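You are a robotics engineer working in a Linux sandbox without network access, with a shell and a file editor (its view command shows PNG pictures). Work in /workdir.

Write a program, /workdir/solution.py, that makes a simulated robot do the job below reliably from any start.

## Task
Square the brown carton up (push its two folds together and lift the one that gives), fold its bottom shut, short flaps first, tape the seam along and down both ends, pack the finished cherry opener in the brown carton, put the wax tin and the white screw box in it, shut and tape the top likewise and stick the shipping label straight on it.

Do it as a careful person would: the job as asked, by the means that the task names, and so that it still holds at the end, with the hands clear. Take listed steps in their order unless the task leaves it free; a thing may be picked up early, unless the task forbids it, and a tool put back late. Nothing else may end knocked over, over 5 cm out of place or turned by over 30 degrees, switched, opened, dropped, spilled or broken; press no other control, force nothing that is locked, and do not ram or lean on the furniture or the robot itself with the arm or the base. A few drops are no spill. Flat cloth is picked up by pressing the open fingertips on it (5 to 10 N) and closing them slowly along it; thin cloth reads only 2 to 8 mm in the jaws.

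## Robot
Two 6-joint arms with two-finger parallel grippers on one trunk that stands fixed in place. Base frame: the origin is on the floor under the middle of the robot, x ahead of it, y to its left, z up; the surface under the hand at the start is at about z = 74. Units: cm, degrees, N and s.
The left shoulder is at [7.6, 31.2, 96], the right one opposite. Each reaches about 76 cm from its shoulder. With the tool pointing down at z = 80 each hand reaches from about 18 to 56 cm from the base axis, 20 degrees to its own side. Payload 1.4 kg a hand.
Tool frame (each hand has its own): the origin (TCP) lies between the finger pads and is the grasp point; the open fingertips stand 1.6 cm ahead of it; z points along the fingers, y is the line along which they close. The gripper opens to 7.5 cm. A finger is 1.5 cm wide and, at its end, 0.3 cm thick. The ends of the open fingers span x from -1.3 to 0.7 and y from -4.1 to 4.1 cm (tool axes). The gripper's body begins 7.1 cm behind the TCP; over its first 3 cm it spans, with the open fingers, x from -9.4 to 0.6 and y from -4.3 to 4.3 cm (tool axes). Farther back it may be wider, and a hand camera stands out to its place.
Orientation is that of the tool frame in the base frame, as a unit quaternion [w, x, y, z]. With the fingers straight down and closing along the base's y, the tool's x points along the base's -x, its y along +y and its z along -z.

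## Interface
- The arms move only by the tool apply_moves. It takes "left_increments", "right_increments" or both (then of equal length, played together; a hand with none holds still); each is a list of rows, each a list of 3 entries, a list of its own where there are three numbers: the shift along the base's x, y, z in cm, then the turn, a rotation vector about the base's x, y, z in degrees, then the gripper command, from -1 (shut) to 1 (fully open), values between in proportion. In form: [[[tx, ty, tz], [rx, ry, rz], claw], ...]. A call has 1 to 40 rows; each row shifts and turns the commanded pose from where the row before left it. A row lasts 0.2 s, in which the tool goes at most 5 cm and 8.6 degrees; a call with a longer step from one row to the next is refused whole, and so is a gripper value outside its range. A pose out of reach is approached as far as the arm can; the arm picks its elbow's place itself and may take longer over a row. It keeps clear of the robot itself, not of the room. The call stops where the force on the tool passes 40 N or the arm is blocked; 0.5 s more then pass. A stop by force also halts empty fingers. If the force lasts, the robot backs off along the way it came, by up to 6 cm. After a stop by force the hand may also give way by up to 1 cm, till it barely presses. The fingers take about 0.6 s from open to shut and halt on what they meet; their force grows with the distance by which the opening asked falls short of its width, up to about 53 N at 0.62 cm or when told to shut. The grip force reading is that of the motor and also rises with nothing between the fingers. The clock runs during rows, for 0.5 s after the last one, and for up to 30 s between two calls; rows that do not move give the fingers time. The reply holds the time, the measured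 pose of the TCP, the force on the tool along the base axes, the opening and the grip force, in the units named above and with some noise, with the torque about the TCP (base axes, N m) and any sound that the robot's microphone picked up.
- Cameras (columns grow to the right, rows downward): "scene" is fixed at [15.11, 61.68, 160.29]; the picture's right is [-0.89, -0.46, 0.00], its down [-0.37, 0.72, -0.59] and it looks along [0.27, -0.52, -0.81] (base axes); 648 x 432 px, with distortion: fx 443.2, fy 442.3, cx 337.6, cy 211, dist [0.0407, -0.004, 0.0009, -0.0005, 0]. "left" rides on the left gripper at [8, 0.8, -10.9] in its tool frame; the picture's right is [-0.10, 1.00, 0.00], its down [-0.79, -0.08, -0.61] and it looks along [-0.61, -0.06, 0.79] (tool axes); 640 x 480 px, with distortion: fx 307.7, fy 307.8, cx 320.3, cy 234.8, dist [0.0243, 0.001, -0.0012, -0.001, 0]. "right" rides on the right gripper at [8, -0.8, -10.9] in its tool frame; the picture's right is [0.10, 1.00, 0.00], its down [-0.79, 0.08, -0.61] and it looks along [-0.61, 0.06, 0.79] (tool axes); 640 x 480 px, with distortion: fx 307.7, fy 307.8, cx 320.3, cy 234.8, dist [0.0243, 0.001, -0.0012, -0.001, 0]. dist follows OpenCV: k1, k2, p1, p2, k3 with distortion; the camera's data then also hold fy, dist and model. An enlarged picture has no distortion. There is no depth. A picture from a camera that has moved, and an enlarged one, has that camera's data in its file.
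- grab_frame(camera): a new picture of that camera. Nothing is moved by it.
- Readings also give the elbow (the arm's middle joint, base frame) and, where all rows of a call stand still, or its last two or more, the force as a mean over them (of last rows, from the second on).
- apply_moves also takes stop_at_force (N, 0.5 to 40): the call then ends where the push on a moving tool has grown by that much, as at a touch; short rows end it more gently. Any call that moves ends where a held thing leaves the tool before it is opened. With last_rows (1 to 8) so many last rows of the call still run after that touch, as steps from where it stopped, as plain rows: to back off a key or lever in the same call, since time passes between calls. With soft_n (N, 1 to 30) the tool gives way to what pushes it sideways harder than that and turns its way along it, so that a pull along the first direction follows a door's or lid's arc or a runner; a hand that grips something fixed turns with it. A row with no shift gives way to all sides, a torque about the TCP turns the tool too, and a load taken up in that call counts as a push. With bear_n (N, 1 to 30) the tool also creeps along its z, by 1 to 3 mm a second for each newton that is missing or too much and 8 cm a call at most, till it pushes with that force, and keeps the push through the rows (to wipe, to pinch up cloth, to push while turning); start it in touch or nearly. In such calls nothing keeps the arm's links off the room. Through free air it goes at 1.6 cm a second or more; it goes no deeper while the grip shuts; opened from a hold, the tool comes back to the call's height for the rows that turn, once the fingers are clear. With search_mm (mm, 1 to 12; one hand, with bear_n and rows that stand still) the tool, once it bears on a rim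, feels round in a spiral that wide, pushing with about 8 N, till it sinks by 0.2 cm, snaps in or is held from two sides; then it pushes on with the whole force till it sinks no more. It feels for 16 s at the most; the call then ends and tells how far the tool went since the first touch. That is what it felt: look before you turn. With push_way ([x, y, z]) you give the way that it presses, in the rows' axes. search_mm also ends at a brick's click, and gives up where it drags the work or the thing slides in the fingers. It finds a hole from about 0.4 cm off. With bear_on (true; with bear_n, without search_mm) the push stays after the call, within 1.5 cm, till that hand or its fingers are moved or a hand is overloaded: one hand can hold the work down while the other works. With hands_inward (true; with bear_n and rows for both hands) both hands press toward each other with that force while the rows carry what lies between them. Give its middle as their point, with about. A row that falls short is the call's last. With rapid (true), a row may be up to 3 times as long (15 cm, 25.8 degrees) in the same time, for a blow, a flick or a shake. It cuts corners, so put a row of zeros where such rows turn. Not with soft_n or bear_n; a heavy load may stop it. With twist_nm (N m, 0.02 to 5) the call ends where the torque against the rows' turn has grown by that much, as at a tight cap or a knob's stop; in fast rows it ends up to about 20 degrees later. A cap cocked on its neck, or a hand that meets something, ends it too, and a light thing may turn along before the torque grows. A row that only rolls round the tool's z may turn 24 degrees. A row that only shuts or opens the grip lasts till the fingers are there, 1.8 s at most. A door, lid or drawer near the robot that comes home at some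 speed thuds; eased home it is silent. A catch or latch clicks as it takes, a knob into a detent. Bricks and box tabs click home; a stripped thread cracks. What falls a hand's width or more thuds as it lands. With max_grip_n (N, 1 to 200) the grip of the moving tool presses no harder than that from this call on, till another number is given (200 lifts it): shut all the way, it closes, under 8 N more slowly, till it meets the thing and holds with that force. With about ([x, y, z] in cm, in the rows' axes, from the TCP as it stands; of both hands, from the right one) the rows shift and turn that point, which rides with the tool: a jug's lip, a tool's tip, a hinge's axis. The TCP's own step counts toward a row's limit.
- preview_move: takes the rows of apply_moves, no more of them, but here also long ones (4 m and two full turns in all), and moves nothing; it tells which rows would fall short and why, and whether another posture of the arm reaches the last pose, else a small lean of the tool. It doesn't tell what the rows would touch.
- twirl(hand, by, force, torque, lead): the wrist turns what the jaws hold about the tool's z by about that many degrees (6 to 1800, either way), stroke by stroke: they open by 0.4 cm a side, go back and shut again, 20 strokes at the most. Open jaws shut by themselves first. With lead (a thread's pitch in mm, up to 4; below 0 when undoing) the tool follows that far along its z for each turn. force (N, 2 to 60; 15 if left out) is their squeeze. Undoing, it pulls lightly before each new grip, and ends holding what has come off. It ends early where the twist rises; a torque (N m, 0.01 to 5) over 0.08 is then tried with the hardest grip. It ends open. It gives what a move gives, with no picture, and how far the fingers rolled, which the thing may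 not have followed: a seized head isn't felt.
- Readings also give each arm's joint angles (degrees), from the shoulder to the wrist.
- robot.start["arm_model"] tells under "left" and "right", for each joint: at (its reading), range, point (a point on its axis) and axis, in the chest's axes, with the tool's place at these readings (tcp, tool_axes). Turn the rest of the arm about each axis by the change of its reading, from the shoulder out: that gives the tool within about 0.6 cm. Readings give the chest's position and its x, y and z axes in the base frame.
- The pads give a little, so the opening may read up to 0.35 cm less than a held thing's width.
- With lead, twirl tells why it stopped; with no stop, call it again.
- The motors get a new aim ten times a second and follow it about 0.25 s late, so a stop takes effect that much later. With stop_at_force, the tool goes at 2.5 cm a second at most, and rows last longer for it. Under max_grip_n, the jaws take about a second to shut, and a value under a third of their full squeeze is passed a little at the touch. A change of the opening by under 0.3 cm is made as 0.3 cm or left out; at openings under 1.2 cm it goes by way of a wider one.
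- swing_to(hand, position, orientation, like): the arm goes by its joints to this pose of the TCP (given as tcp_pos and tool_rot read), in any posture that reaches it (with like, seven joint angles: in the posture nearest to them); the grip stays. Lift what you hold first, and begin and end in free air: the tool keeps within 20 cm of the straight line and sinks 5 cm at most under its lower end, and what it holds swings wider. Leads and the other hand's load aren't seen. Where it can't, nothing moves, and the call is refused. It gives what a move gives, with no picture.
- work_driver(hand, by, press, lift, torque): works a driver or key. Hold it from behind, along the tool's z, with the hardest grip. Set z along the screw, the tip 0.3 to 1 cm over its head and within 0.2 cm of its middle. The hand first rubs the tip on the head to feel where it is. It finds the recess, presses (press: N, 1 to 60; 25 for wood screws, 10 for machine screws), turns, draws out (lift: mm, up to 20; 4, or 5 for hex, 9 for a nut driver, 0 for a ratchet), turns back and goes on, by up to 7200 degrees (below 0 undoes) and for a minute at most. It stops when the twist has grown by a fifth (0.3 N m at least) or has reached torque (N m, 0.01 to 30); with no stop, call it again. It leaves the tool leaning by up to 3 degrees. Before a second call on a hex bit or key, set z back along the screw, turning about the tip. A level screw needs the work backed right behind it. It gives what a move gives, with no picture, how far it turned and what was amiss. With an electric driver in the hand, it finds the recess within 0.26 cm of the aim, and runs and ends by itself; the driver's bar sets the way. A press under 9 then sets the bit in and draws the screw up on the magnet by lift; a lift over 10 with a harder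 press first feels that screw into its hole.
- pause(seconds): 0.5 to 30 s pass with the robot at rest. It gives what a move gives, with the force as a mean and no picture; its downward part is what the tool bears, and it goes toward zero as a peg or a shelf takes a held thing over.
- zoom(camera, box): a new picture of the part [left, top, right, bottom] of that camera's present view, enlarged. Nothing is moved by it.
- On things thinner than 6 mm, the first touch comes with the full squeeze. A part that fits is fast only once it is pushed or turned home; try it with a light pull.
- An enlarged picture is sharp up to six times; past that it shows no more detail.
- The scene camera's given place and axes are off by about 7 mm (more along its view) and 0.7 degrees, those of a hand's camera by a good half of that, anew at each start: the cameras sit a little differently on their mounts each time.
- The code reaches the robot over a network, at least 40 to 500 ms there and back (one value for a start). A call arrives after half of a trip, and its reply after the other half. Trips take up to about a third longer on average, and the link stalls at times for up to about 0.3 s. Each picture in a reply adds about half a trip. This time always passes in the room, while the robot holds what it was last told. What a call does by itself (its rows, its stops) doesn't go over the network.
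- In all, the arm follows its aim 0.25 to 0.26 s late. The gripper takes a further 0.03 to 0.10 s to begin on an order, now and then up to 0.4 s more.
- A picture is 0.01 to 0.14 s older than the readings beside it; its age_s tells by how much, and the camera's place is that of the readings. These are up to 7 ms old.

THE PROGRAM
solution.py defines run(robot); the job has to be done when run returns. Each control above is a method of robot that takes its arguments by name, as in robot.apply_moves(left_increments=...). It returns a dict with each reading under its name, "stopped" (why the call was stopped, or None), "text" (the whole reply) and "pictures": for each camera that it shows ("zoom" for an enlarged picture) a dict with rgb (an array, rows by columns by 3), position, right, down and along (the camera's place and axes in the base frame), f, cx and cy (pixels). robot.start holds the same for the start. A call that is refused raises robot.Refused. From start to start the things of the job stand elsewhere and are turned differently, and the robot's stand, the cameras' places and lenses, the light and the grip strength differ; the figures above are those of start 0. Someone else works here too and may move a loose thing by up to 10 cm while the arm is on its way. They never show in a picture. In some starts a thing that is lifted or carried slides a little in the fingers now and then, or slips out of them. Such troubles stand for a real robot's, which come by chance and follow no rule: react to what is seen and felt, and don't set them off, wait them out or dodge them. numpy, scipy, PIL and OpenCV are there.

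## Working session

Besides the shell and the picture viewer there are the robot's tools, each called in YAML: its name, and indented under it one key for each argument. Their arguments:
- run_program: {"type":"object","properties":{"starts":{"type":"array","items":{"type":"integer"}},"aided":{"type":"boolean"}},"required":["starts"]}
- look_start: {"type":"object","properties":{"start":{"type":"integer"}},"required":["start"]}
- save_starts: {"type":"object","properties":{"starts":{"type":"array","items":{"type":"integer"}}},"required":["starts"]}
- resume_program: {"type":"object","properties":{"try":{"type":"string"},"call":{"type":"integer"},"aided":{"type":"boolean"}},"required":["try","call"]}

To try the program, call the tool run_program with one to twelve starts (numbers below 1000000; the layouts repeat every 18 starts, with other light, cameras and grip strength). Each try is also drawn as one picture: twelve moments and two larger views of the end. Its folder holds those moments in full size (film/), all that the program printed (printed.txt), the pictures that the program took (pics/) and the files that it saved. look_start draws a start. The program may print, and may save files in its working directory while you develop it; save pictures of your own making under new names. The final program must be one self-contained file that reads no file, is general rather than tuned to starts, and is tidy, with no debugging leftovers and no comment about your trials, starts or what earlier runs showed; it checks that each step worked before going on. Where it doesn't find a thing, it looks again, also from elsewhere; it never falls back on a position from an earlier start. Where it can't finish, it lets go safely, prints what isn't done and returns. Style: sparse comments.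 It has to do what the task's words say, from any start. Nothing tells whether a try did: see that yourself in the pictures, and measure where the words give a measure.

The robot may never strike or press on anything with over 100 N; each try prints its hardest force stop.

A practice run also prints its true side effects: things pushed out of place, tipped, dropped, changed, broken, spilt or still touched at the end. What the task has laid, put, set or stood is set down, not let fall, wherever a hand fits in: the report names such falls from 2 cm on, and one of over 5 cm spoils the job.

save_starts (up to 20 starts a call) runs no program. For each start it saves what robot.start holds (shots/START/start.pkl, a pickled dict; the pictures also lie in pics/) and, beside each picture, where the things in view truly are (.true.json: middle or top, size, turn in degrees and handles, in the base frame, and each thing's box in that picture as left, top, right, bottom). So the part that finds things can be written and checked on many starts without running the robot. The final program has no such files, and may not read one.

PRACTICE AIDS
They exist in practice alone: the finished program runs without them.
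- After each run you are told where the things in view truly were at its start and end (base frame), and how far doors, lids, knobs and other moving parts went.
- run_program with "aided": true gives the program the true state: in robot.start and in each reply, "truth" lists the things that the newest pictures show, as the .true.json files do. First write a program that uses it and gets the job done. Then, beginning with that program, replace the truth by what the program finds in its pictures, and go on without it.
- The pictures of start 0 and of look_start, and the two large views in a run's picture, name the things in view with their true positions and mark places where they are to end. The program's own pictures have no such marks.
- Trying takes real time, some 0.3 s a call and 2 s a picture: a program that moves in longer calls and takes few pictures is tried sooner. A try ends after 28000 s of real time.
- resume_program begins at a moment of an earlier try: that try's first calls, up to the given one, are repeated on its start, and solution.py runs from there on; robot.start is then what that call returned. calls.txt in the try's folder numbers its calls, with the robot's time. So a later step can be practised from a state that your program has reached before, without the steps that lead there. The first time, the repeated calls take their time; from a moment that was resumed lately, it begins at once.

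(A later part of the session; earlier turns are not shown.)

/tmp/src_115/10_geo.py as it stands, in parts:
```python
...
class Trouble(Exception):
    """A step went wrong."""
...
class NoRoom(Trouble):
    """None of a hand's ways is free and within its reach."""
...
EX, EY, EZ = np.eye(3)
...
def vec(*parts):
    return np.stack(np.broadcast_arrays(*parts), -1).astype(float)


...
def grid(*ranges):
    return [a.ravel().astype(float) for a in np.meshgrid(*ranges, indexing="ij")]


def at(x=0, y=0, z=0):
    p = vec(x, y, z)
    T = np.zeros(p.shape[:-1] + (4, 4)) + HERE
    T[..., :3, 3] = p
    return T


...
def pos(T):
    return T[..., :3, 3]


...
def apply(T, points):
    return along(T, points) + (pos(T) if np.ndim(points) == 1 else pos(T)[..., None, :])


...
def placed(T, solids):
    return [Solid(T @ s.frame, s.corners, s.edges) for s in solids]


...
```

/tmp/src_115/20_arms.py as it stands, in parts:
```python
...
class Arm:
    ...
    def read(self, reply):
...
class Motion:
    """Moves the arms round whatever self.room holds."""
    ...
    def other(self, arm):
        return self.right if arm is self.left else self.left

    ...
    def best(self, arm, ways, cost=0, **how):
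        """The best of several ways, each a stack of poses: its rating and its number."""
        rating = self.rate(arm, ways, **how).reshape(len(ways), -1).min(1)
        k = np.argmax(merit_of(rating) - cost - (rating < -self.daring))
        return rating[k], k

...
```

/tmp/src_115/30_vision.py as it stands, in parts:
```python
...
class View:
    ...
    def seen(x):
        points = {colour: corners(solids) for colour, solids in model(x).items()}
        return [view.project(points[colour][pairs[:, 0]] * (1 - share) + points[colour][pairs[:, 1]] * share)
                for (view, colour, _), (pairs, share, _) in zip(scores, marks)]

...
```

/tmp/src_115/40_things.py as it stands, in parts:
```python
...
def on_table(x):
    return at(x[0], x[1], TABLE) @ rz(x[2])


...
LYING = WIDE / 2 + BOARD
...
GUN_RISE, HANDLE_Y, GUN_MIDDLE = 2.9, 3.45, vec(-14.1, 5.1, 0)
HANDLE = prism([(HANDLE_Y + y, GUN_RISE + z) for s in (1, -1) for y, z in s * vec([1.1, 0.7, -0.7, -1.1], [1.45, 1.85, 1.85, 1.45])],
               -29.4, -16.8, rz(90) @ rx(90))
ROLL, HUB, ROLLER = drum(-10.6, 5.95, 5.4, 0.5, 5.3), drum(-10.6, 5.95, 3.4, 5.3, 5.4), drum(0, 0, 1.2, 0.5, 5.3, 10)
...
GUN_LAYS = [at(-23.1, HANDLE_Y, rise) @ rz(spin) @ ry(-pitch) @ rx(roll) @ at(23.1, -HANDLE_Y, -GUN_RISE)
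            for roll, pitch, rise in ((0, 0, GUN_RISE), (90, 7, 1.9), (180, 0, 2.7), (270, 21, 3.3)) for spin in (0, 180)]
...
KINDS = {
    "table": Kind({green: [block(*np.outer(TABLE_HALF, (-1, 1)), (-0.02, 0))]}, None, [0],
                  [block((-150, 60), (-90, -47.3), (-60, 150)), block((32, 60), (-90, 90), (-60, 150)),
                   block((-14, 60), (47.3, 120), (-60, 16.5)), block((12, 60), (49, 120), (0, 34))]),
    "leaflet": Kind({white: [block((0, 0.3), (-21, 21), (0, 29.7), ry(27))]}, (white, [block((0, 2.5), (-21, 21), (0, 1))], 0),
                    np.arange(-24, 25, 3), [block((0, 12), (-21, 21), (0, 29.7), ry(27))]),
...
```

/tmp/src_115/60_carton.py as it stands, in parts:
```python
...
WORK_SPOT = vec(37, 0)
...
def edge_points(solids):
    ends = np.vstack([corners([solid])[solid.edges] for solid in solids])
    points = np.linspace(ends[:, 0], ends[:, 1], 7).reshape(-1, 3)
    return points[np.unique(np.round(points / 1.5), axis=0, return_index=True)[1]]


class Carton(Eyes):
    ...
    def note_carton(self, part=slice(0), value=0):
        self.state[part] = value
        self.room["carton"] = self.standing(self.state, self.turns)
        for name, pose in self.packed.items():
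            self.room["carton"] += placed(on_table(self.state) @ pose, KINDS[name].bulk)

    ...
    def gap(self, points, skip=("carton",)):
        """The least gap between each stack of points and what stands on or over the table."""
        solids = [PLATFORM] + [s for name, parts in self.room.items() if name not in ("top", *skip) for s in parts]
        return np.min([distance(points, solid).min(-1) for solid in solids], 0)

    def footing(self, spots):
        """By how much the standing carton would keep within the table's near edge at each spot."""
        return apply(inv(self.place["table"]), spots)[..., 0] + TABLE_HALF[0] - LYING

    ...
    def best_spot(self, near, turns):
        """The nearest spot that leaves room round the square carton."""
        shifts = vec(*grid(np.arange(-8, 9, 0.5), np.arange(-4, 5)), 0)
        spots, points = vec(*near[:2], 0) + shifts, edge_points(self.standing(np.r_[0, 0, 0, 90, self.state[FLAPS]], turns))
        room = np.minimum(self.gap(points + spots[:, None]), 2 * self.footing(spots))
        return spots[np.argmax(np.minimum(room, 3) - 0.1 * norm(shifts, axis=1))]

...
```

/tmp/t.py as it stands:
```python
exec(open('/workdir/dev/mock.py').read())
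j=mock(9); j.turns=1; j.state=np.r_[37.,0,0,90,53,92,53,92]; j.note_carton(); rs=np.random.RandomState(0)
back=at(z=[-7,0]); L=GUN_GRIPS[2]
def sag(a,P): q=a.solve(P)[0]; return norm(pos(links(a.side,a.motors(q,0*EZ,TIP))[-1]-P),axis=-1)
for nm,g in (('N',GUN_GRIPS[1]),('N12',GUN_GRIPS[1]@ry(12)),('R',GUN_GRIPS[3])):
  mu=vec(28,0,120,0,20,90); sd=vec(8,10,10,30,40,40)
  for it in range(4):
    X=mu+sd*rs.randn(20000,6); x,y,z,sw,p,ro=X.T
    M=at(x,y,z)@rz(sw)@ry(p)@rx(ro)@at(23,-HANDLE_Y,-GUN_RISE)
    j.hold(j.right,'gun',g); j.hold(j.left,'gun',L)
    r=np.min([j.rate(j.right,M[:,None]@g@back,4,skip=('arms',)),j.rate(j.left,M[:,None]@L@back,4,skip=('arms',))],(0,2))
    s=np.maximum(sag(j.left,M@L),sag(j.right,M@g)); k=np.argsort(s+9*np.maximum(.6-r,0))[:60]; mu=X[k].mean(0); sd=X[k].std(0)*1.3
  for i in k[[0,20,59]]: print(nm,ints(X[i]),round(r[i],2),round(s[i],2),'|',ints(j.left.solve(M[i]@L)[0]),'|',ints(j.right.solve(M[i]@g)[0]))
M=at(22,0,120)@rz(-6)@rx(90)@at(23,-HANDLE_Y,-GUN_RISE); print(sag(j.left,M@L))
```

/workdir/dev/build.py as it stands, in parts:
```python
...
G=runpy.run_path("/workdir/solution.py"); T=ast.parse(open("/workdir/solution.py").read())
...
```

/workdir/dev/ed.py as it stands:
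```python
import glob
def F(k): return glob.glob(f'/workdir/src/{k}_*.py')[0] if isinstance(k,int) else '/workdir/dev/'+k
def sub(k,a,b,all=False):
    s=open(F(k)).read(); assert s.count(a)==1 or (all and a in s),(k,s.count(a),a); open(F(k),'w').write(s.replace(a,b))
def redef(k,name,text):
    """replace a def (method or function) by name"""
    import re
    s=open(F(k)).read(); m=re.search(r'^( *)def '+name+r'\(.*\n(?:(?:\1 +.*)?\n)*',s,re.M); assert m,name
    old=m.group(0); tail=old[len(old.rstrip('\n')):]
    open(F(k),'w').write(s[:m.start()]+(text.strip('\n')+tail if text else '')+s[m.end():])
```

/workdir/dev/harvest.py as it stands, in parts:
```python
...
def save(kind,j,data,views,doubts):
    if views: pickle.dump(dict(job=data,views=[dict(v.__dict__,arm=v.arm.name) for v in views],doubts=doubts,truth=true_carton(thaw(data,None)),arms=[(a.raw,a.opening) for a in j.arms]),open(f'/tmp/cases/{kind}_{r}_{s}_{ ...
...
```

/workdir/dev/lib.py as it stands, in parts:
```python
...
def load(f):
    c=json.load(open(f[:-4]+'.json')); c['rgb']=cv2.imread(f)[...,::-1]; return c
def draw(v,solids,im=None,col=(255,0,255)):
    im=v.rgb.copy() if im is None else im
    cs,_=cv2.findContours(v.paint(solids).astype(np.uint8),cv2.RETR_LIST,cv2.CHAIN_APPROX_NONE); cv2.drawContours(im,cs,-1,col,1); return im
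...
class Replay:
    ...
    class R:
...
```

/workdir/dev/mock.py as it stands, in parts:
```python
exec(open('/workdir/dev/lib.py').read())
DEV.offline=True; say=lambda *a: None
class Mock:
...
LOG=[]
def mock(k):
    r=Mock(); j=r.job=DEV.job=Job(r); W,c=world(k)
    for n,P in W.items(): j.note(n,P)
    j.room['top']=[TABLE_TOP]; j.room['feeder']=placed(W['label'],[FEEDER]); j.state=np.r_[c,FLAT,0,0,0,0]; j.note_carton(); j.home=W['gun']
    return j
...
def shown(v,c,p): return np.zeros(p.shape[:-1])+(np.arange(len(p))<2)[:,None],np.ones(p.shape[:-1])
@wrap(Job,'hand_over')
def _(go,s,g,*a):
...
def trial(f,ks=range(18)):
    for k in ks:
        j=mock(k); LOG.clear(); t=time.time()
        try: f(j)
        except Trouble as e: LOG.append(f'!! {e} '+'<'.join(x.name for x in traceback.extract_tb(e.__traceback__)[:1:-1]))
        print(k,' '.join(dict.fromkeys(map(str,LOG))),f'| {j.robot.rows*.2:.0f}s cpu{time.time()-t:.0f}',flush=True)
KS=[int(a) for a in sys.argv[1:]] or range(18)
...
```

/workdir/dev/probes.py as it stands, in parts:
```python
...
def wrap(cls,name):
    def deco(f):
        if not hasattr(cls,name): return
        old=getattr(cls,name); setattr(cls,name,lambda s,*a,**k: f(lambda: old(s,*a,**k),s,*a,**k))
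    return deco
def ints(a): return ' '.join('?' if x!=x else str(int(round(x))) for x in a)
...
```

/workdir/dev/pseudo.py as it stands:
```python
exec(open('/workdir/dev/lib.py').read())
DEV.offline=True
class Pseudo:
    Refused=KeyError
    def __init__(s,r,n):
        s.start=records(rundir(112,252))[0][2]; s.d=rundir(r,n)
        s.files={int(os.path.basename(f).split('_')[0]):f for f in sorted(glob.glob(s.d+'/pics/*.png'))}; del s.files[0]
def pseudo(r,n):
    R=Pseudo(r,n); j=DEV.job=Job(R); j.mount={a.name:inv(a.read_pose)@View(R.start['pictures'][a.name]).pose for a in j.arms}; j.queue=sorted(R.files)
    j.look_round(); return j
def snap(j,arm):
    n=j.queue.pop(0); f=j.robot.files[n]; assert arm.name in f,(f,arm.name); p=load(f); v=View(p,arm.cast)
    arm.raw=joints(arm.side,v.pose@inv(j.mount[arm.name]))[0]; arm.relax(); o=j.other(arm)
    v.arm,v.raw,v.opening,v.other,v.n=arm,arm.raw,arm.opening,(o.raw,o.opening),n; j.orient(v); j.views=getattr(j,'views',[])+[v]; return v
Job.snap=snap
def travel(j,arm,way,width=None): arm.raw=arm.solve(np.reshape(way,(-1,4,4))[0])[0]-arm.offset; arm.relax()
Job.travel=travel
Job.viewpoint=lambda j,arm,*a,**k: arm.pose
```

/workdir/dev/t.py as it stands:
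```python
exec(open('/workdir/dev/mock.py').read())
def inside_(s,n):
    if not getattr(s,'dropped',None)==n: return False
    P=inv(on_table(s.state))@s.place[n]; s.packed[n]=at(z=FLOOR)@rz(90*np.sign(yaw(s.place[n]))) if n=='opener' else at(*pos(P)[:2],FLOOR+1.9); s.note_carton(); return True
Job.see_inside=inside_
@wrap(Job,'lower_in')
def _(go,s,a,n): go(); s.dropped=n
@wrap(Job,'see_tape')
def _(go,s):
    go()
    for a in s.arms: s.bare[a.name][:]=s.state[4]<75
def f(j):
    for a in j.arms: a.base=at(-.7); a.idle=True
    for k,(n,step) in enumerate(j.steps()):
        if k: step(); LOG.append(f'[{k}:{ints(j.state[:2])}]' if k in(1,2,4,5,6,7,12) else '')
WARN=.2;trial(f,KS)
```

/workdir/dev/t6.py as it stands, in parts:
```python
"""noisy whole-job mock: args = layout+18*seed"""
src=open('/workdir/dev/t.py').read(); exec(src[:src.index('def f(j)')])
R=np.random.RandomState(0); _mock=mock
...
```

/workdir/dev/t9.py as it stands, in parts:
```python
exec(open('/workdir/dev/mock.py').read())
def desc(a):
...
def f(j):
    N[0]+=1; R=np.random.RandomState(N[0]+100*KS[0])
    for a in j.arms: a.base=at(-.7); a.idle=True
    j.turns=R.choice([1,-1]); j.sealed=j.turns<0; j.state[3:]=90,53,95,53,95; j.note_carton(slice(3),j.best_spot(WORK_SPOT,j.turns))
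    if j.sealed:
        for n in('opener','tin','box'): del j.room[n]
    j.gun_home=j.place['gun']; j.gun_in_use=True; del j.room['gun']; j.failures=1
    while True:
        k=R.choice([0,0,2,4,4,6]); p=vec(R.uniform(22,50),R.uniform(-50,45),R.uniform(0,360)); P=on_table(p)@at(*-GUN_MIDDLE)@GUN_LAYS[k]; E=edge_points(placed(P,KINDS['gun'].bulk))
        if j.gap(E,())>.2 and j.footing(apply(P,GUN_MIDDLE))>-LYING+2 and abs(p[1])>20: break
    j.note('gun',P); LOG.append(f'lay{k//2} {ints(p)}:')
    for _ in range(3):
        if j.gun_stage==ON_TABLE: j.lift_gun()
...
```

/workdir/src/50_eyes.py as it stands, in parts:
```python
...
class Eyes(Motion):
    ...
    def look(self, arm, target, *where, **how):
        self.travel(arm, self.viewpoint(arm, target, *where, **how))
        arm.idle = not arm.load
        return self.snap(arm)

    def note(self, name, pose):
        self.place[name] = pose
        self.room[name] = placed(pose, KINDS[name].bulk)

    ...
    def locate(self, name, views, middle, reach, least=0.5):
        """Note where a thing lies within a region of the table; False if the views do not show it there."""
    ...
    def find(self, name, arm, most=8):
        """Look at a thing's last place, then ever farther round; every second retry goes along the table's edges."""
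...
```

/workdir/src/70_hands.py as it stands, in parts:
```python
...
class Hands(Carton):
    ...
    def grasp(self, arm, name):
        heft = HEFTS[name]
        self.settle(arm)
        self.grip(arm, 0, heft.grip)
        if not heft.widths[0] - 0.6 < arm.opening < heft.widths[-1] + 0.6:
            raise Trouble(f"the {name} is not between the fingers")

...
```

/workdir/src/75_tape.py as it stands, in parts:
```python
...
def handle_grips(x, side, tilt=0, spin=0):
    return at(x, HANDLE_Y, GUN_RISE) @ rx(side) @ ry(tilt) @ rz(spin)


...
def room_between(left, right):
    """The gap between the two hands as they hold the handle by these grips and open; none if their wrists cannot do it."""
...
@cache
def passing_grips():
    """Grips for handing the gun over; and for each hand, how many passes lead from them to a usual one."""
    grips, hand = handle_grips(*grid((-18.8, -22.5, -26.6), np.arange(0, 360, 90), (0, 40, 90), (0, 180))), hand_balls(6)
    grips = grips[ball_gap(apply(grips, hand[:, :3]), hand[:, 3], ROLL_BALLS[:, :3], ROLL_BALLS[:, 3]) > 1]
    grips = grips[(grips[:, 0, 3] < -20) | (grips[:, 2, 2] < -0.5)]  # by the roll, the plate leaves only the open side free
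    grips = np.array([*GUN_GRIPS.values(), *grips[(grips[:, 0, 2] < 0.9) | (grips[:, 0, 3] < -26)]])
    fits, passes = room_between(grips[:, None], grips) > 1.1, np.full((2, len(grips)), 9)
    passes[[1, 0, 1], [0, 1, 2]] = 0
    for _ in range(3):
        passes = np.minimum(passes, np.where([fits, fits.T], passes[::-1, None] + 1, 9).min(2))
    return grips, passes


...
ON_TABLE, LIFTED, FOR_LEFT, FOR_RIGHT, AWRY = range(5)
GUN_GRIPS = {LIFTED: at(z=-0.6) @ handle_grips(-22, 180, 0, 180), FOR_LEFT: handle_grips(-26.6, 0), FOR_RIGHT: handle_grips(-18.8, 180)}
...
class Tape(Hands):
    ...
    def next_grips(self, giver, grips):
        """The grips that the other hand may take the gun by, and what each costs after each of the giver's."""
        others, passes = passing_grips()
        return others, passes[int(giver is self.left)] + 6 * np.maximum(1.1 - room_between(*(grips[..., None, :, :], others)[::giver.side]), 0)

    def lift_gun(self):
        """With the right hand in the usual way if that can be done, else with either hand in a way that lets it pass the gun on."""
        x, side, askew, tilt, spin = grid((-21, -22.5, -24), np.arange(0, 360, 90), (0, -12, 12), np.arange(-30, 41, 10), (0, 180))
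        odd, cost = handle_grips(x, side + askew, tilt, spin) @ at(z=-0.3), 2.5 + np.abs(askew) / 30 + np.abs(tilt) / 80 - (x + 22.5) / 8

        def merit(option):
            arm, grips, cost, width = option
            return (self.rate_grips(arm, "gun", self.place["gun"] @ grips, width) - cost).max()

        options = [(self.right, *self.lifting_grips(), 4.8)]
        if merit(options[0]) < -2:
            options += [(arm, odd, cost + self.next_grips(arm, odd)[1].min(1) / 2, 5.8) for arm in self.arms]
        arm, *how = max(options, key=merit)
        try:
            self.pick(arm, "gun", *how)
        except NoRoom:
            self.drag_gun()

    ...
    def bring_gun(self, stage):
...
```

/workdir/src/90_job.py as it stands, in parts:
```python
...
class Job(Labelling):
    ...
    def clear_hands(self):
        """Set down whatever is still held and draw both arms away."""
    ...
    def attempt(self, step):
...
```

```bash
cd /workdir; cat > /tmp/e117.py <<'E'
import sys; sys.path.insert(0,'/workdir/dev')
from ed import *
sub(75,"grid((-21, -22.5, -24), np.arange(0, 360, 90)","grid((-21, -22.5, -24, -26), np.arange(0, 360, 90)")
sub(75,"""        odd, cost = handle_grips(x, side + askew, tilt, spin) @ at(z=-0.3), 2.5 + np.abs(askew) / 30 + np.abs(tilt) / 80 - (x + 22.5) / 8
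""","""        odd = handle_grips(x, side + askew, tilt, spin) @ at(z=-0.3)
        cost = 2.5 + np.abs(askew) / 30 + np.abs(tilt) / 80 - (x + 22.5) / 8 + 0.6 * (x < -25)
""")
E
python3 /tmp/e117.py
cat > dev/t10.py <<'E'
exec(open('/workdir/dev/mock.py').read())
def desc(a):
    g=inv(a.load.pose); return f'{a.name[0]}{g[0,3]:.0f}'+'PLATE'*bool(g[0,3]>-19.5 and g[2,2]>-.5)
CH=[]
@wrap(Job,'pick')
def _(go,s,a,*r): go(); CH.append('pick '+desc(a))
@wrap(Job,'hand_over')
def _(go,s,g,*r): go(); CH.append(desc(s.other(g)))
@wrap(Job,'drag_gun')
def _(go,s): go(); CH.append('DRAG')
def choose(s,arm,ways,cost=0,old=Motion.choose,**how):
    k=old(s,arm,ways,cost,**how)
    if s.best(arm,ways,cost,**how)[0]<-.25: raise NoRoom('no room')
    return k
Motion.choose=choose
WARN=-0.1
N=[0]
def f(j):
    N[0]+=1; R=np.random.RandomState(N[0]); CH.clear()
    for a in j.arms: a.base=at(-.7); a.idle=True
    j.turns=-1; j.sealed=True; j.state[3:]=90,53,95,53,95; j.note_carton(slice(3),j.best_spot(WORK_SPOT,j.turns))
    for n in('opener','tin','box'): del j.room[n]
    j.gun_home=j.place['gun']; j.gun_in_use=True; del j.room['gun']; j.failures=1
    while True:
        k=[0,2,4,6][N[0]%4]; p=vec(R.uniform(25,52),R.uniform(22,45)*(1 if N[0]%5 else -1),R.uniform(0,360)); P=on_table(p)@at(*-GUN_MIDDLE)@GUN_LAYS[k]; E=edge_points(placed(P,KINDS['gun'].bulk))
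        if j.gap(E,())>.2 and j.footing(apply(P,GUN_MIDDLE))>-LYING+2: break
    j.note('gun',P); LOG.append(f'lay{k//2} {ints(p)}:')
    try: j.bring_gun(FOR_LEFT)
    finally: LOG.append(' > '.join(CH))
trial(f,[5,7,2,8,6]*2+[5,7])
E
export OPENBLAS_NUM_THREADS=1
(SRC=/tmp/src_115 timeout 200 dev/py dev/t10.py > /tmp/old.txt 2>&1 &) ; timeout 200 dev/py dev/t10.py > /tmp/new.txt 2>&1; sleep 3; echo OLD; cut -c1-230 /tmp/old.txt; echo NEW; cut -c1-230 /tmp/new.txt
```

```text
OLD
5 lay1 36 39 0: choose:l-0.5(gun@1) drag_gun>l-1.2(gun@0) DRAG > pick l-24 > r-19PLATE > l-27 | 76s cpu6
7 lay2 37 23 198: pick l-24 | 14s cpu2
2 lay3 39 43 323: pick l-22 > r-19PLATE > l-27 | 67s cpu3
8 lay0 51 35 350: pick l-23 > r-19PLATE > l-27 | 55s cpu3
6 lay1 50 -33 220: pick r-21 > l-27 > r-22 > l-27 | 81s cpu4
5 lay2 49 30 296: pick l-24 | 16s cpu2
7 lay3 50 27 163: pick l-22 > r-19PLATE > l-27 | 54s cpu2
2 lay0 39 27 4: pick l-21 > r-27 > l-22 > r-19PLATE > l-27 | 110s cpu4
8 lay1 25 34 178: pick>l-1.4(self@1) pick l-22 > r-19PLATE > l-27 | 52s cpu2
6 lay2 46 -22 228: pick r-22 > l-27 > r-19PLATE > l-27 | 81s cpu4
5 lay3 45 32 175: pick l-22 > r-19PLATE > l-27 | 60s cpu3
7 lay0 29 29 218: pick l-21 > r-27 > l-22 > r-19PLATE > l-27 | 102s cpu4
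NEW
5 lay1 36 39 0: choose:l-0.7(self@0) drag_gun>l-1.2(gun@0) DRAG > pick l-21 > r-27 > l-22 > r-19 > l-27 | 111s cpu10
7 lay2 37 23 198: pick l-24 | 14s cpu2
2 lay3 39 43 323: pick l-26 > r-22 > l-27 | 67s cpu4
8 lay0 51 35 350: pick l-26 > r-22 > l-27 | 59s cpu3
6 lay1 50 -33 220: pick r-21 > l-27 > r-22 > l-27 | 81s cpu4
5 lay2 49 30 296: pick l-24 | 16s cpu2
7 lay3 50 27 163: pick l-22 > r-27 > l-22 > r-19 > l-27 | 101s cpu4
2 lay0 39 27 4: pick r-21 > l-27 | 39s cpu4
8 lay1 25 34 178: pick>l-1.4(self@1) pick l-26 > r-22 > l-27 | 60s cpu3
6 lay2 46 -22 228: pick r-22 > l-27 > r-22 > l-27 | 80s cpu3
5 lay3 45 32 175: pick l-26 > r-22 > l-27 > r-22 > l-27 | 110s cpu4
7 lay0 29 29 218: pick l-21 > r-27 > l-22 > r-27 > l-22 > r-19 > l-27 | 130s cpu8
```

```bash
cd /workdir; export OPENBLAS_NUM_THREADS=1; cat > dev/g2.py <<'E'
exec(open('/workdir/dev/lib.py').read())
for x in (-22.5,-23.2,-24):
    print(x,[(s,t,sp,round(float(room_between(handle_grips(x,s,t,sp)[None],GUN_GRIPS[FOR_RIGHT][None])[0]),1)) for s in (0,90,270) for t in (0,40) for sp in (0,180)])
t=time.time(); g,p=passing_grips(); print(len(g),time.time()-t)
E
timeout 60 dev/py dev/g2.py 2>&1 | tail -5
rm -rf /tmp/srcB; cp -r src /tmp/srcB; sed -i 's/grid((-18.8, -22.5, -26.6), np/grid((-18.8, -22.5, -23.6, -26.6, -27.5), np/' /tmp/srcB/75_tape.py
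cat > dev/g3.py <<'E'
exec(open('/workdir/dev/lib.py').read())
t=time.time(); g,p=passing_grips(); print(len(g),time.time()-t)
for x in sorted(set(g[:,0,3].round(1))): k=g[:,0,3].round(1)==x; print(x,'L',p[0,k],'R',p[1,k])
import resource; print(resource.getrusage(0).ru_maxrss/1e3,'MB')
E
timeout 60 dev/py dev/g3.py; SRC=/tmp/srcB timeout 60 dev/py dev/g3.py
```

```text
-22.5 [(0, 0, 0, 0.4), (0, 0, 180, 0.2), (0, 40, 0, 0.0), (0, 40, 180, -0.3), (90, 0, 0, -1.1), (90, 0, 180, -1.4), (90, 40, 0, -0.9), (90, 40, 180, -1.6), (270, 0, 0, -1.1), (270, 0, 180, -1.4), (270, 40, 0, -0.9), (270, 40, 180, -1.6)]
-23.2 [(0, 0, 0, 0.7), (0, 0, 180, 0.4), (0, 40, 0, 0.6), (0, 40, 180, 0.3), (90, 0, 0, -1.2), (90, 0, 180, -1.3), (90, 40, 0, -0.7), (90, 40, 180, -1.0), (270, 0, 0, -1.2), (270, 0, 180, -1.3), (270, 40, 0, -0.7), (270, 40, 180, -1.0)]
-24 [(0, 0, 0, 1.2), (0, 0, 180, 0.8), (0, 40, 0, 1.1), (0, 40, 180, 1.1), (90, 0, 0, -1.0), (90, 0, 180, -1.2), (90, 40, 0, -0.5), (90, 40, 180, -0.5), (270, 0, 0, -1.0), (270, 0, 180, -1.2), (270, 40, 0, -0.5), (270, 40, 180, -0.5)]
44 0.07010483741760254
44 0.06650304794311523
-26.6 L [0 1 1 1 1 1 1 1 9 1 1 1 1 2 9 2 2 1 1 1 9 1 1 1 1] R [9 9 9 9 9 9 9 9 9 9 9 9 9 9 9 9 9 9 9 9 9 9 9 9 9]
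-22.5 L [9 9 9 9 9 9 9 9 9 9 9 9 9 9 9] R [9 2 9 3 9 9 2 9 1 9 1 9 1 9 2]
-22.0 L [9] R [0]
-18.8 L [9 9 9] R [0 1 9]
120.988 MB
83 0.25302648544311523
-27.5 L [1 1 1 1 1 1 1 3 1 1 1 1 2 9 2 2 1 1 1 3 1 1 1 1] R [9 9 9 9 9 9 9 9 9 9 9 9 9 9 9 9 9 9 9 9 9 9 9 9]
-26.6 L [0 1 1 1 1 1 1 1 9 1 1 1 1 2 9 2 2 1 1 1 9 1 1 1 1] R [9 9 9 9 9 9 9 9 9 9 9 9 9 9 9 9 9 9 9 9 9 9 9 9 9]
-23.6 L [9 9 9 9 9 9 9 9 9 9 9 9 9 9 9] R [9 2 9 9 9 9 9 9 1 9 9 9 1 9 9]
-22.5 L [9 9 9 9 9 9 9 9 9 9 9 9 9 9 9] R [2 2 9 3 2 9 2 2 1 9 1 2 1 9 2]
-22.0 L [9] R [0]
-18.8 L [9 9 9] R [0 1 9]
217.06 MB
```

```bash
cd /workdir; export OPENBLAS_NUM_THREADS=1
sed -i 's/-23.6, -26.6, -27.5/-24, -26.6, -27.9/' /tmp/srcB/75_tape.py; SRC=/tmp/srcB timeout 60 dev/py dev/g3.py
cat > dev/g4.py <<'E'
exec(open('/workdir/dev/pseudo.py').read())
j=pseudo(115,295); print('table',pos(j.place['table']))
for n in('opener','tin','box','gun'): del j.room[n]
j.turns=-1; j.sealed=True; j.state[3:]=90,53,95,53,95; j.note_carton(slice(3),vec(43.3,4.2,1))
j.left.opening=7.5
for q in ([753],[751,753],[733,753]):
    j.room.pop('gun',None); j.queue=list(q); V=[j.snap(j.left) for _ in q]
    ok=j.locate('gun',V,pos(j.place['table'])+vec(-26,45,2),30); P=j.place['gun']
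    print(q,ok,apply(P,GUN_MIDDLE+2.9*EZ),P[:3,0],P[:3,2])
    if ok: im=draw(V[-1],placed(P,[HANDLE,ROLL,ROLLER])); cv2.imwrite('/workdir/dev/m.png',im[...,::-1]); np.save('/tmp/g295.npy',P)
E
timeout 150 dev/py dev/g4.py 2>&1 | tail
```

```text
83 0.2588977813720703
-27.9 L [1 1 1 1 1 1 1 2 1 1 1 1 2 3 2 2 1 1 1 3 1 1 1 1] R [9 9 9 9 9 9 9 9 9 9 9 9 9 9 9 9 9 9 9 9 9 9 9 9]
-26.6 L [0 1 1 1 1 1 1 1 9 1 1 1 1 2 9 2 2 1 1 1 9 1 1 1 1] R [9 9 9 9 9 9 9 9 9 9 9 9 9 9 9 9 9 9 9 9 9 9 9 9 9]
-24.0 L [1 9 1 9 9 9 9 9 9 9 9 9 9 9 9] R [9 2 9 9 9 9 9 9 1 9 9 9 1 9 9]
-22.5 L [9 9 9 9 9 9 9 9 9 9 9 9 9 9 9] R [2 2 9 3 2 9 2 2 1 9 1 2 1 9 2]
-22.0 L [9] R [0]
-18.8 L [9 9 9] R [0 1 9]
216.852 MB
found [33. -5.9 -0.3] lea 57 -7 -1 gun 49 -45 11 ope 41 32 178 tin 60 25 0 lab 58 -39 -1 box 53 -6 115
table [45.1 -5.5 74. ]
#0 locate gun False
[753] False [ 34.  -42.5  76.9] [1.  0.2 0. ] [0. 0. 1.]
#0 locate gun False
[751, 753] False [ 34.  -42.5  76.9] [1.  0.2 0. ] [0. 0. 1.]
#0 locate gun False
[733, 753] False [ 34.  -42.5  76.9] [1.  0.2 0. ] [0. 0. 1.]
```

```bash
cd /workdir; export OPENBLAS_NUM_THREADS=1; cat > /tmp/e118.py <<'E'
import sys; sys.path.insert(0,'/workdir/dev')
from ed import *
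sub(75,"""@cache
def passing_grips():""","""def crowding(left, right):
    return 6 * np.maximum(1.1 - room_between(left, right), 0)


@cache
def passing_grips():""")
sub(75,"how many passes lead from them to a usual one.","how many passes lead from them to a usual one, tight ones counting more.")
sub(75,"fits, passes = room_between(grips[:, None], grips) > 1.1, np.full((2, len(grips)), 9)","cost, passes = 1 + crowding(grips[:, None], grips), np.full((2, len(grips)), 9.0)")
sub(75,"np.where([fits, fits.T], passes[::-1, None] + 1, 9).min(2))","(passes[::-1, None] + [cost, cost.T]).min(2))")
sub(75,"6 * np.maximum(1.1 - room_between(*(grips[..., None, :, :], others)[::giver.side]), 0)","crowding(*(grips[..., None, :, :], others)[::giver.side])")
E
python3 /tmp/e118.py
cat > dev/t11.py <<'E'
import hashlib
src=open('/workdir/dev/t.py').read().replace('WARN=.2;trial(f,KS)','')
exec(src)
H=[None]
def am(s,old=Mock.apply_moves,**k): H[0].update(repr(k).encode()); return old(s,**k)
Mock.apply_moves=am
def g(j):
    H[0]=hashlib.md5(); f(j); LOG[:]=[H[0].hexdigest()]
WARN=-9; trial(g,KS)
E
(SRC=/tmp/src_115 timeout 280 dev/py dev/t11.py 0 3 5 7 8 14 > /tmp/old.txt 2>&1 &) ; timeout 280 dev/py dev/t11.py 0 3 5 7 8 14 > /tmp/new.txt 2>&1; sleep 4; cat /tmp/old.txt; echo; cat /tmp/new.txt
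```

```text
0 6ac6eec479ecc3326fe4045db2ea0871 | 1452s cpu40
3 9d8f964ee39ba311cb65cab4124fb13d | 1459s cpu44
5 4cae765c75d9af421bd974309d7065de | 1429s cpu30
7 b8cb0840a742d81ed29110695e03521d | 1479s cpu31
8 ee85207314e404c94ef7e7bb7d59c76a | 1375s cpu29
14 d2bc0b366f4452c74d9d6299d0037020 | 1388s cpu30

0 6ac6eec479ecc3326fe4045db2ea0871 | 1452s cpu39
3 9d8f964ee39ba311cb65cab4124fb13d | 1459s cpu44
5 4cae765c75d9af421bd974309d7065de | 1429s cpu30
7 b8cb0840a742d81ed29110695e03521d | 1479s cpu31
8 ee85207314e404c94ef7e7bb7d59c76a | 1375s cpu29
14 d2bc0b366f4452c74d9d6299d0037020 | 1388s cpu30
```

```bash
cd /workdir; export OPENBLAS_NUM_THREADS=1; sed -i 's/\[5,7,2,8,6\]\*2+\[5,7\]/[5,7,2,8,6]*4/' dev/t10.py
cat > dev/t12.py <<'E'
exec(open('/workdir/dev/t10.py').read().replace('trial(f,[5,7,2,8,6]*4)',''))
def swing(s,**k): return dict(s.rep(),sent=[a.goal for a in s.job.arms])
Mock.swing_to=swing
def setup(j):
    for a in j.arms: a.base=at(-.7); a.idle=True
    j.turns=-1; j.sealed=True; j.state[3:]=90,53,95,53,95; j.note_carton(slice(3),j.best_spot(WORK_SPOT,j.turns))
    for n in('opener','tin','box'): del j.room[n]
    j.gun_home=j.place['gun']; j.gun_in_use=True; j.failures=1; CH.clear()
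    j.note('gun',on_table((51,35,350))@at(*-GUN_MIDDLE))
def giveup(j):
    setup(j); j.lift_gun(); good=Job.grasp
    def bad(s,arm,name):
        good(s,arm,name); CH.append('miss'+str(ints(pos(inv(s.other(arm).goal@s.other(arm).load.pose)@arm.goal))[:4])); raise Trouble('not between the fingers')
    Job.grasp=bad
    try:
        try: j.attempt(lambda: j.bring_gun(FOR_LEFT))
        except Trouble: pass
        @wrap(Job,'put')
        def _(go,s,a,*r): CH.append(f'put {a.name}, other hand width {s.other(a).width:.1f}'); go()
        j.clear_hands()
    finally: Job.grasp=good
    LOG.append(' > '.join(CH)+f' loads {[bool(a.load) for a in j.arms]} missed {np.sort(j.missed_grips)[-8:]}')
trial(giveup,[8])
def edges(j):
    setup(j); del j.room['gun']; j.failures=2; seen=[]; look=Job.look
    Job.locate=lambda *a,**k: False
    def lk(s,arm,t,*a,**k): look(s,arm,t,*a,**k); seen.append(ints(t[:2]))
    Job.look=lk
    try: j.find('gun',j.right)
    finally: LOG.append(str(seen)); Job.look=look
trial(edges,[5,7])
E
(timeout 200 dev/py dev/t12.py > /tmp/old.txt 2>&1 &) ; timeout 200 dev/py dev/t10.py > /tmp/new.txt 2>&1; tail -22 /tmp/old.txt | cut -c1-420; echo; cut -c1-200 /tmp/new.txt
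```

```text
Traceback (most recent call last):
  File "/workdir/dev/t12.py", line 23, in <module>
    trial(giveup,[8])
    ~~~~~^^^^^^^^^^^^
  File "<string>", line 69, in trial
  File "/workdir/dev/t12.py", line 16, in giveup
    try: j.attempt(lambda: j.bring_gun(FOR_LEFT))
         ~~~~~~~~~^^^^^^^^^^^^^^^^^^^^^^^^^^^^^^^
  File "hooks.py", line 61, in attempt
AttributeError: type object 'DEV' has no attribute 'k'

5 lay1 36 39 0: choose:l-0.7(self@0) drag_gun>l-1.2(gun@0) DRAG > pick l-21 > r-27 > l-22 > r-19 > l-27 | 111s cpu7
7 lay2 37 23 198: pick l-24 | 14s cpu2
2 lay3 39 43 323: pick l-26 > r-22 > l-27 | 67s cpu3
8 lay0 51 35 350: pick l-26 > r-22 > l-27 | 59s cpu3
6 lay1 50 -33 220: pick r-21 > l-27 > r-22 > l-27 | 81s cpu3
5 lay2 49 30 296: pick l-24 | 16s cpu2
7 lay3 50 27 163: pick l-22 > r-27 > l-22 > r-19 > l-27 | 101s cpu3
2 lay0 39 27 4: pick r-21 > l-27 | 39s cpu3
8 lay1 25 34 178: pick>l-1.4(self@1) pick l-26 > r-22 > l-27 | 60s cpu2
6 lay2 46 -22 228: pick r-22 > l-27 > r-22 > l-27 | 80s cpu3
5 lay3 45 32 175: pick l-26 > r-22 > l-27 > r-22 > l-27 | 110s cpu3
7 lay0 29 29 218: pick l-21 > r-27 > l-22 > r-19 > l-27 | 104s cpu4
2 lay1 46 27 297: pick l-26 > r-22 > l-27 | 67s cpu3
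8 lay2 25 29 345: choose:l-1.1(self@0) drag_gun>l-1.3(gun@0) DRAG > pick l-24 > r-19 > l-27 | 77s cpu5
6 lay3 48 -26 20: pick r-21 > l-27 | 33s cpu2
5 lay0 31 34 198: pick l-26 > r-22 > l-27 | 63s cpu2
7 lay1 42 35 14: pick l-26 > r-22 > l-27 | 53s cpu2
2 lay2 43 34 316: pick l-24 > r-19 > l-27 | 57s cpu3
8 lay3 29 30 30: choose:r-0.6(self@1) drag_gun>l-0.9(gun@0) DRAG > pick r-22 > l-27 | 52s cpu5
6 lay0 47 -23 249: choose:r-0.2(joint@1 q6) pick r-20 > l-27 | 39s cpu2
```

```bash
cd /workdir; export OPENBLAS_NUM_THREADS=1; sed -n 55,75p dev/hooks.py; python3 - <<'E'
s=open('/workdir/dev/t12.py').read()
s=s.replace("def setup(j):","""import textwrap
_s=open('/workdir/src/90_job.py').read(); exec(textwrap.dedent(_s[_s.index('    def attempt'):_s.index('    def back_off')])); Job.attempt=attempt
def setup(j):""")
open('/workdir/dev/t12.py','w').write(s)
E
timeout 150 dev/py dev/t12.py 2>&1 | tail -22 | cut -c1-520
```

```text
def work(self,first=0):
    DEV.k=first; Job.steps=lambda s: _steps(s)[first:]
    try: _work(self)
    finally: Job.steps=_steps
if 'first' not in _work.__code__.co_varnames: Job.work=work
def attempt(self,*a):
    k,step=a if len(a)==2 else (DEV.k,a[0]); DEV.k=k+1
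    checkpoint(self,k)
    if DEV.stop is not None and k>=DEV.stop: say('halt at',k,f'#{DEV.calls} t{DEV.t:.0f} cpu{time.process_time()-DEV.t0:.0f}'); raise SystemExit
    say(f'== {k} {_steps(self)[k][0]} #{DEV.calls} t{DEV.t:.0f} cpu{time.process_time()-DEV.t0:.0f}')
    _attempt(self,*(k,step)[Job.work is work:])
    if k==len(_steps(self))-1: checkpoint(self,k+1); say(f'== end #{DEV.calls} t{DEV.t:.0f} cpu{time.process_time()-DEV.t0:.0f}')
Job.attempt=attempt
def run(robot):
    try:
        if DEV.resume:
            k,DEV.calls,data=DEV.resume; DEV.job=job=thaw(data,Proxy(robot))
        else: k=0; DEV.job=job=Job(Proxy(robot))
        if DEV.start: k=DEV.start(job,k)
        if k is not None: job.work(k)
    except SystemExit: pass
8 pick l-26 > miss-23  > miss-23  > miss-23  > miss-23  > miss-23  > miss-23  > miss-23  > miss-23  > miss-23  > put left, other hand width 4.2 loads [False, False] missed [0 0 0 0 0 3 8 9] | 201s cpu5
5 ['52 34', '52 34', '60 49', '30 49', '60 4', '30 4', '60 -41', '30 -41'] !! the gun was not found find | 20s cpu0
7 ['52 34', '52 34', '50 39', '20 39', '50 -6', '20 -6', '50 -51', '20 -51'] !! the gun was not found find | 20s cpu0
```

```bash
cd /workdir; python3 dev/build.py final; cp solution.py /tmp/final_116.py; diff /tmp/final_115.py solution.py; echo ---; grep -nE "open\(|print\(|DEV|truth|pickle|imwrite|^import|^from" solution.py; dev/py -c "
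import runpy; G=runpy.run_path('/workdir/solution.py'); g,p=G['passing_grips'](); print(callable(G['run']), g.shape, p.shape)"
```

```text
2214 lines
986c986
<         """Look at a thing's last place, then ever farther round."""
---
>         """Look at a thing's last place, then ever farther round; every second retry goes along the table's edges."""
988c988,989
<         spots = pos(self.place["table"]) + vec(*grid([-14, 16], [-34, 0, 34]), 2)
---
>         spots = grid([-26, 4], [-45, 0, 45]) if self.failures and self.failures % 2 == 0 else grid([-14, 16], [-34, 0, 34])
>         spots = pos(self.place["table"]) + vec(*spots, 2)
1593a1595,1598
> def crowding(left, right):
>     return 6 * np.maximum(1.1 - room_between(left, right), 0)
> 
> 
1596c1601
<     """Grips for handing the gun over; and for each hand, how many passes lead from them to a usual one."""
---
>     """Grips for handing the gun over; and for each hand, how many passes lead from them to a usual one, tight ones counting more."""
1598a1604
>     grips = grips[(grips[:, 0, 3] < -20) | (grips[:, 2, 2] < -0.5)]  # by the roll, the plate leaves only the open side free
1600c1606
<     fits, passes = room_between(grips[:, None], grips) > 1.1, np.full((2, len(grips)), 9)
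---
>     cost, passes = 1 + crowding(grips[:, None], grips), np.full((2, len(grips)), 9.0)
1603c1609
<         passes = np.minimum(passes, np.where([fits, fits.T], passes[::-1, None] + 1, 9).min(2))
---
>         passes = np.minimum(passes, (passes[::-1, None] + [cost, cost.T]).min(2))
1623c1629
<         self.gun_home, self.gun_in_use, self.bare = HERE, False, {}
---
>         self.gun_home, self.gun_in_use, self.bare, self.missed_grips = HERE, False, {}, 0
1643c1649
<         return others, passes[int(giver is self.left)] + 6 * np.maximum(1.1 - room_between(*(grips[..., None, :, :], others)[::giver.side]), 0)
---
>         return others, passes[int(giver is self.left)] + crowding(*(grips[..., None, :, :], others)[::giver.side])
1647,1648c1653,1655
<         x, side, askew, tilt, spin = grid((-21, -22.5, -24), np.arange(0, 360, 90), (0, -12, 12), np.arange(-30, 41, 10), (0, 180))
<         odd, cost = handle_grips(x, side + askew, tilt, spin) @ at(z=-0.3), 2.5 + np.abs(askew) / 30 + np.abs(tilt) / 80 - (x + 22.5) / 8
---
>         x, side, askew, tilt, spin = grid((-21, -22.5, -24, -26), np.arange(0, 360, 90), (0, -12, 12), np.arange(-30, 41, 10), (0, 180))
>         odd = handle_grips(x, side + askew, tilt, spin) @ at(z=-0.3)
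>         cost = 2.5 + np.abs(askew) / 30 + np.abs(tilt) / 80 - (x + 22.5) / 8 + 0.6 * (x < -25)
1717,1719c1724
<                 grips, cost = self.next_grips(giver, inv(giver.load.pose))
<                 dip = 55 if inv(giver.load.pose)[0, 3] < -28 else -15  # held by its very end, the gun must hang
<                 self.hand_over(giver, self.meeting_places((18, -10, 104, 0, dip, 0), (36, 10, 124, 360, 90, 360)), grips[cost < cost.min() + 0.5])
---
>                 self.pass_on(giver)
1725a1731,1741
>     def pass_on(self, giver):
>         """Hand the gun over from an odd grip toward a usual one, shunning grips that keep failing."""
>         grips, cost = self.next_grips(giver, inv(giver.load.pose))
>         missed = self.missed_grips
>         cost = cost + 0.6 * missed
>         good = cost < cost.min() + 0.5
>         dip = 55 if inv(giver.load.pose)[0, 3] < -28 else -15  # held by its very end, the gun must hang
>         self.missed_grips = missed + good
>         self.hand_over(giver, self.meeting_places((18, -10, 104, 0, dip, 0), (36, 10, 124, 360, 90, 360)), grips[good])
>         self.missed_grips = missed
> 
2154c2170
<             with suppress(*self.troubles):
---
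>             try:
2155a2172,2173
>             except self.troubles as trouble:
>                 self.back_off(trouble)
---
2:import re
3:import time
4:from collections import namedtuple
5:from contextlib import suppress
6:from copy import copy
7:from functools import cache
9:import cv2
10:import numpy as np
11:from numpy.linalg import inv, norm
12:from scipy.spatial.transform import Rotation
2163:                print(f"Stopped: {trouble}. Not done: " + "; ".join(name for name, _ in steps[k:]) + ".")
True (44, 4, 4) (2, 44)
```

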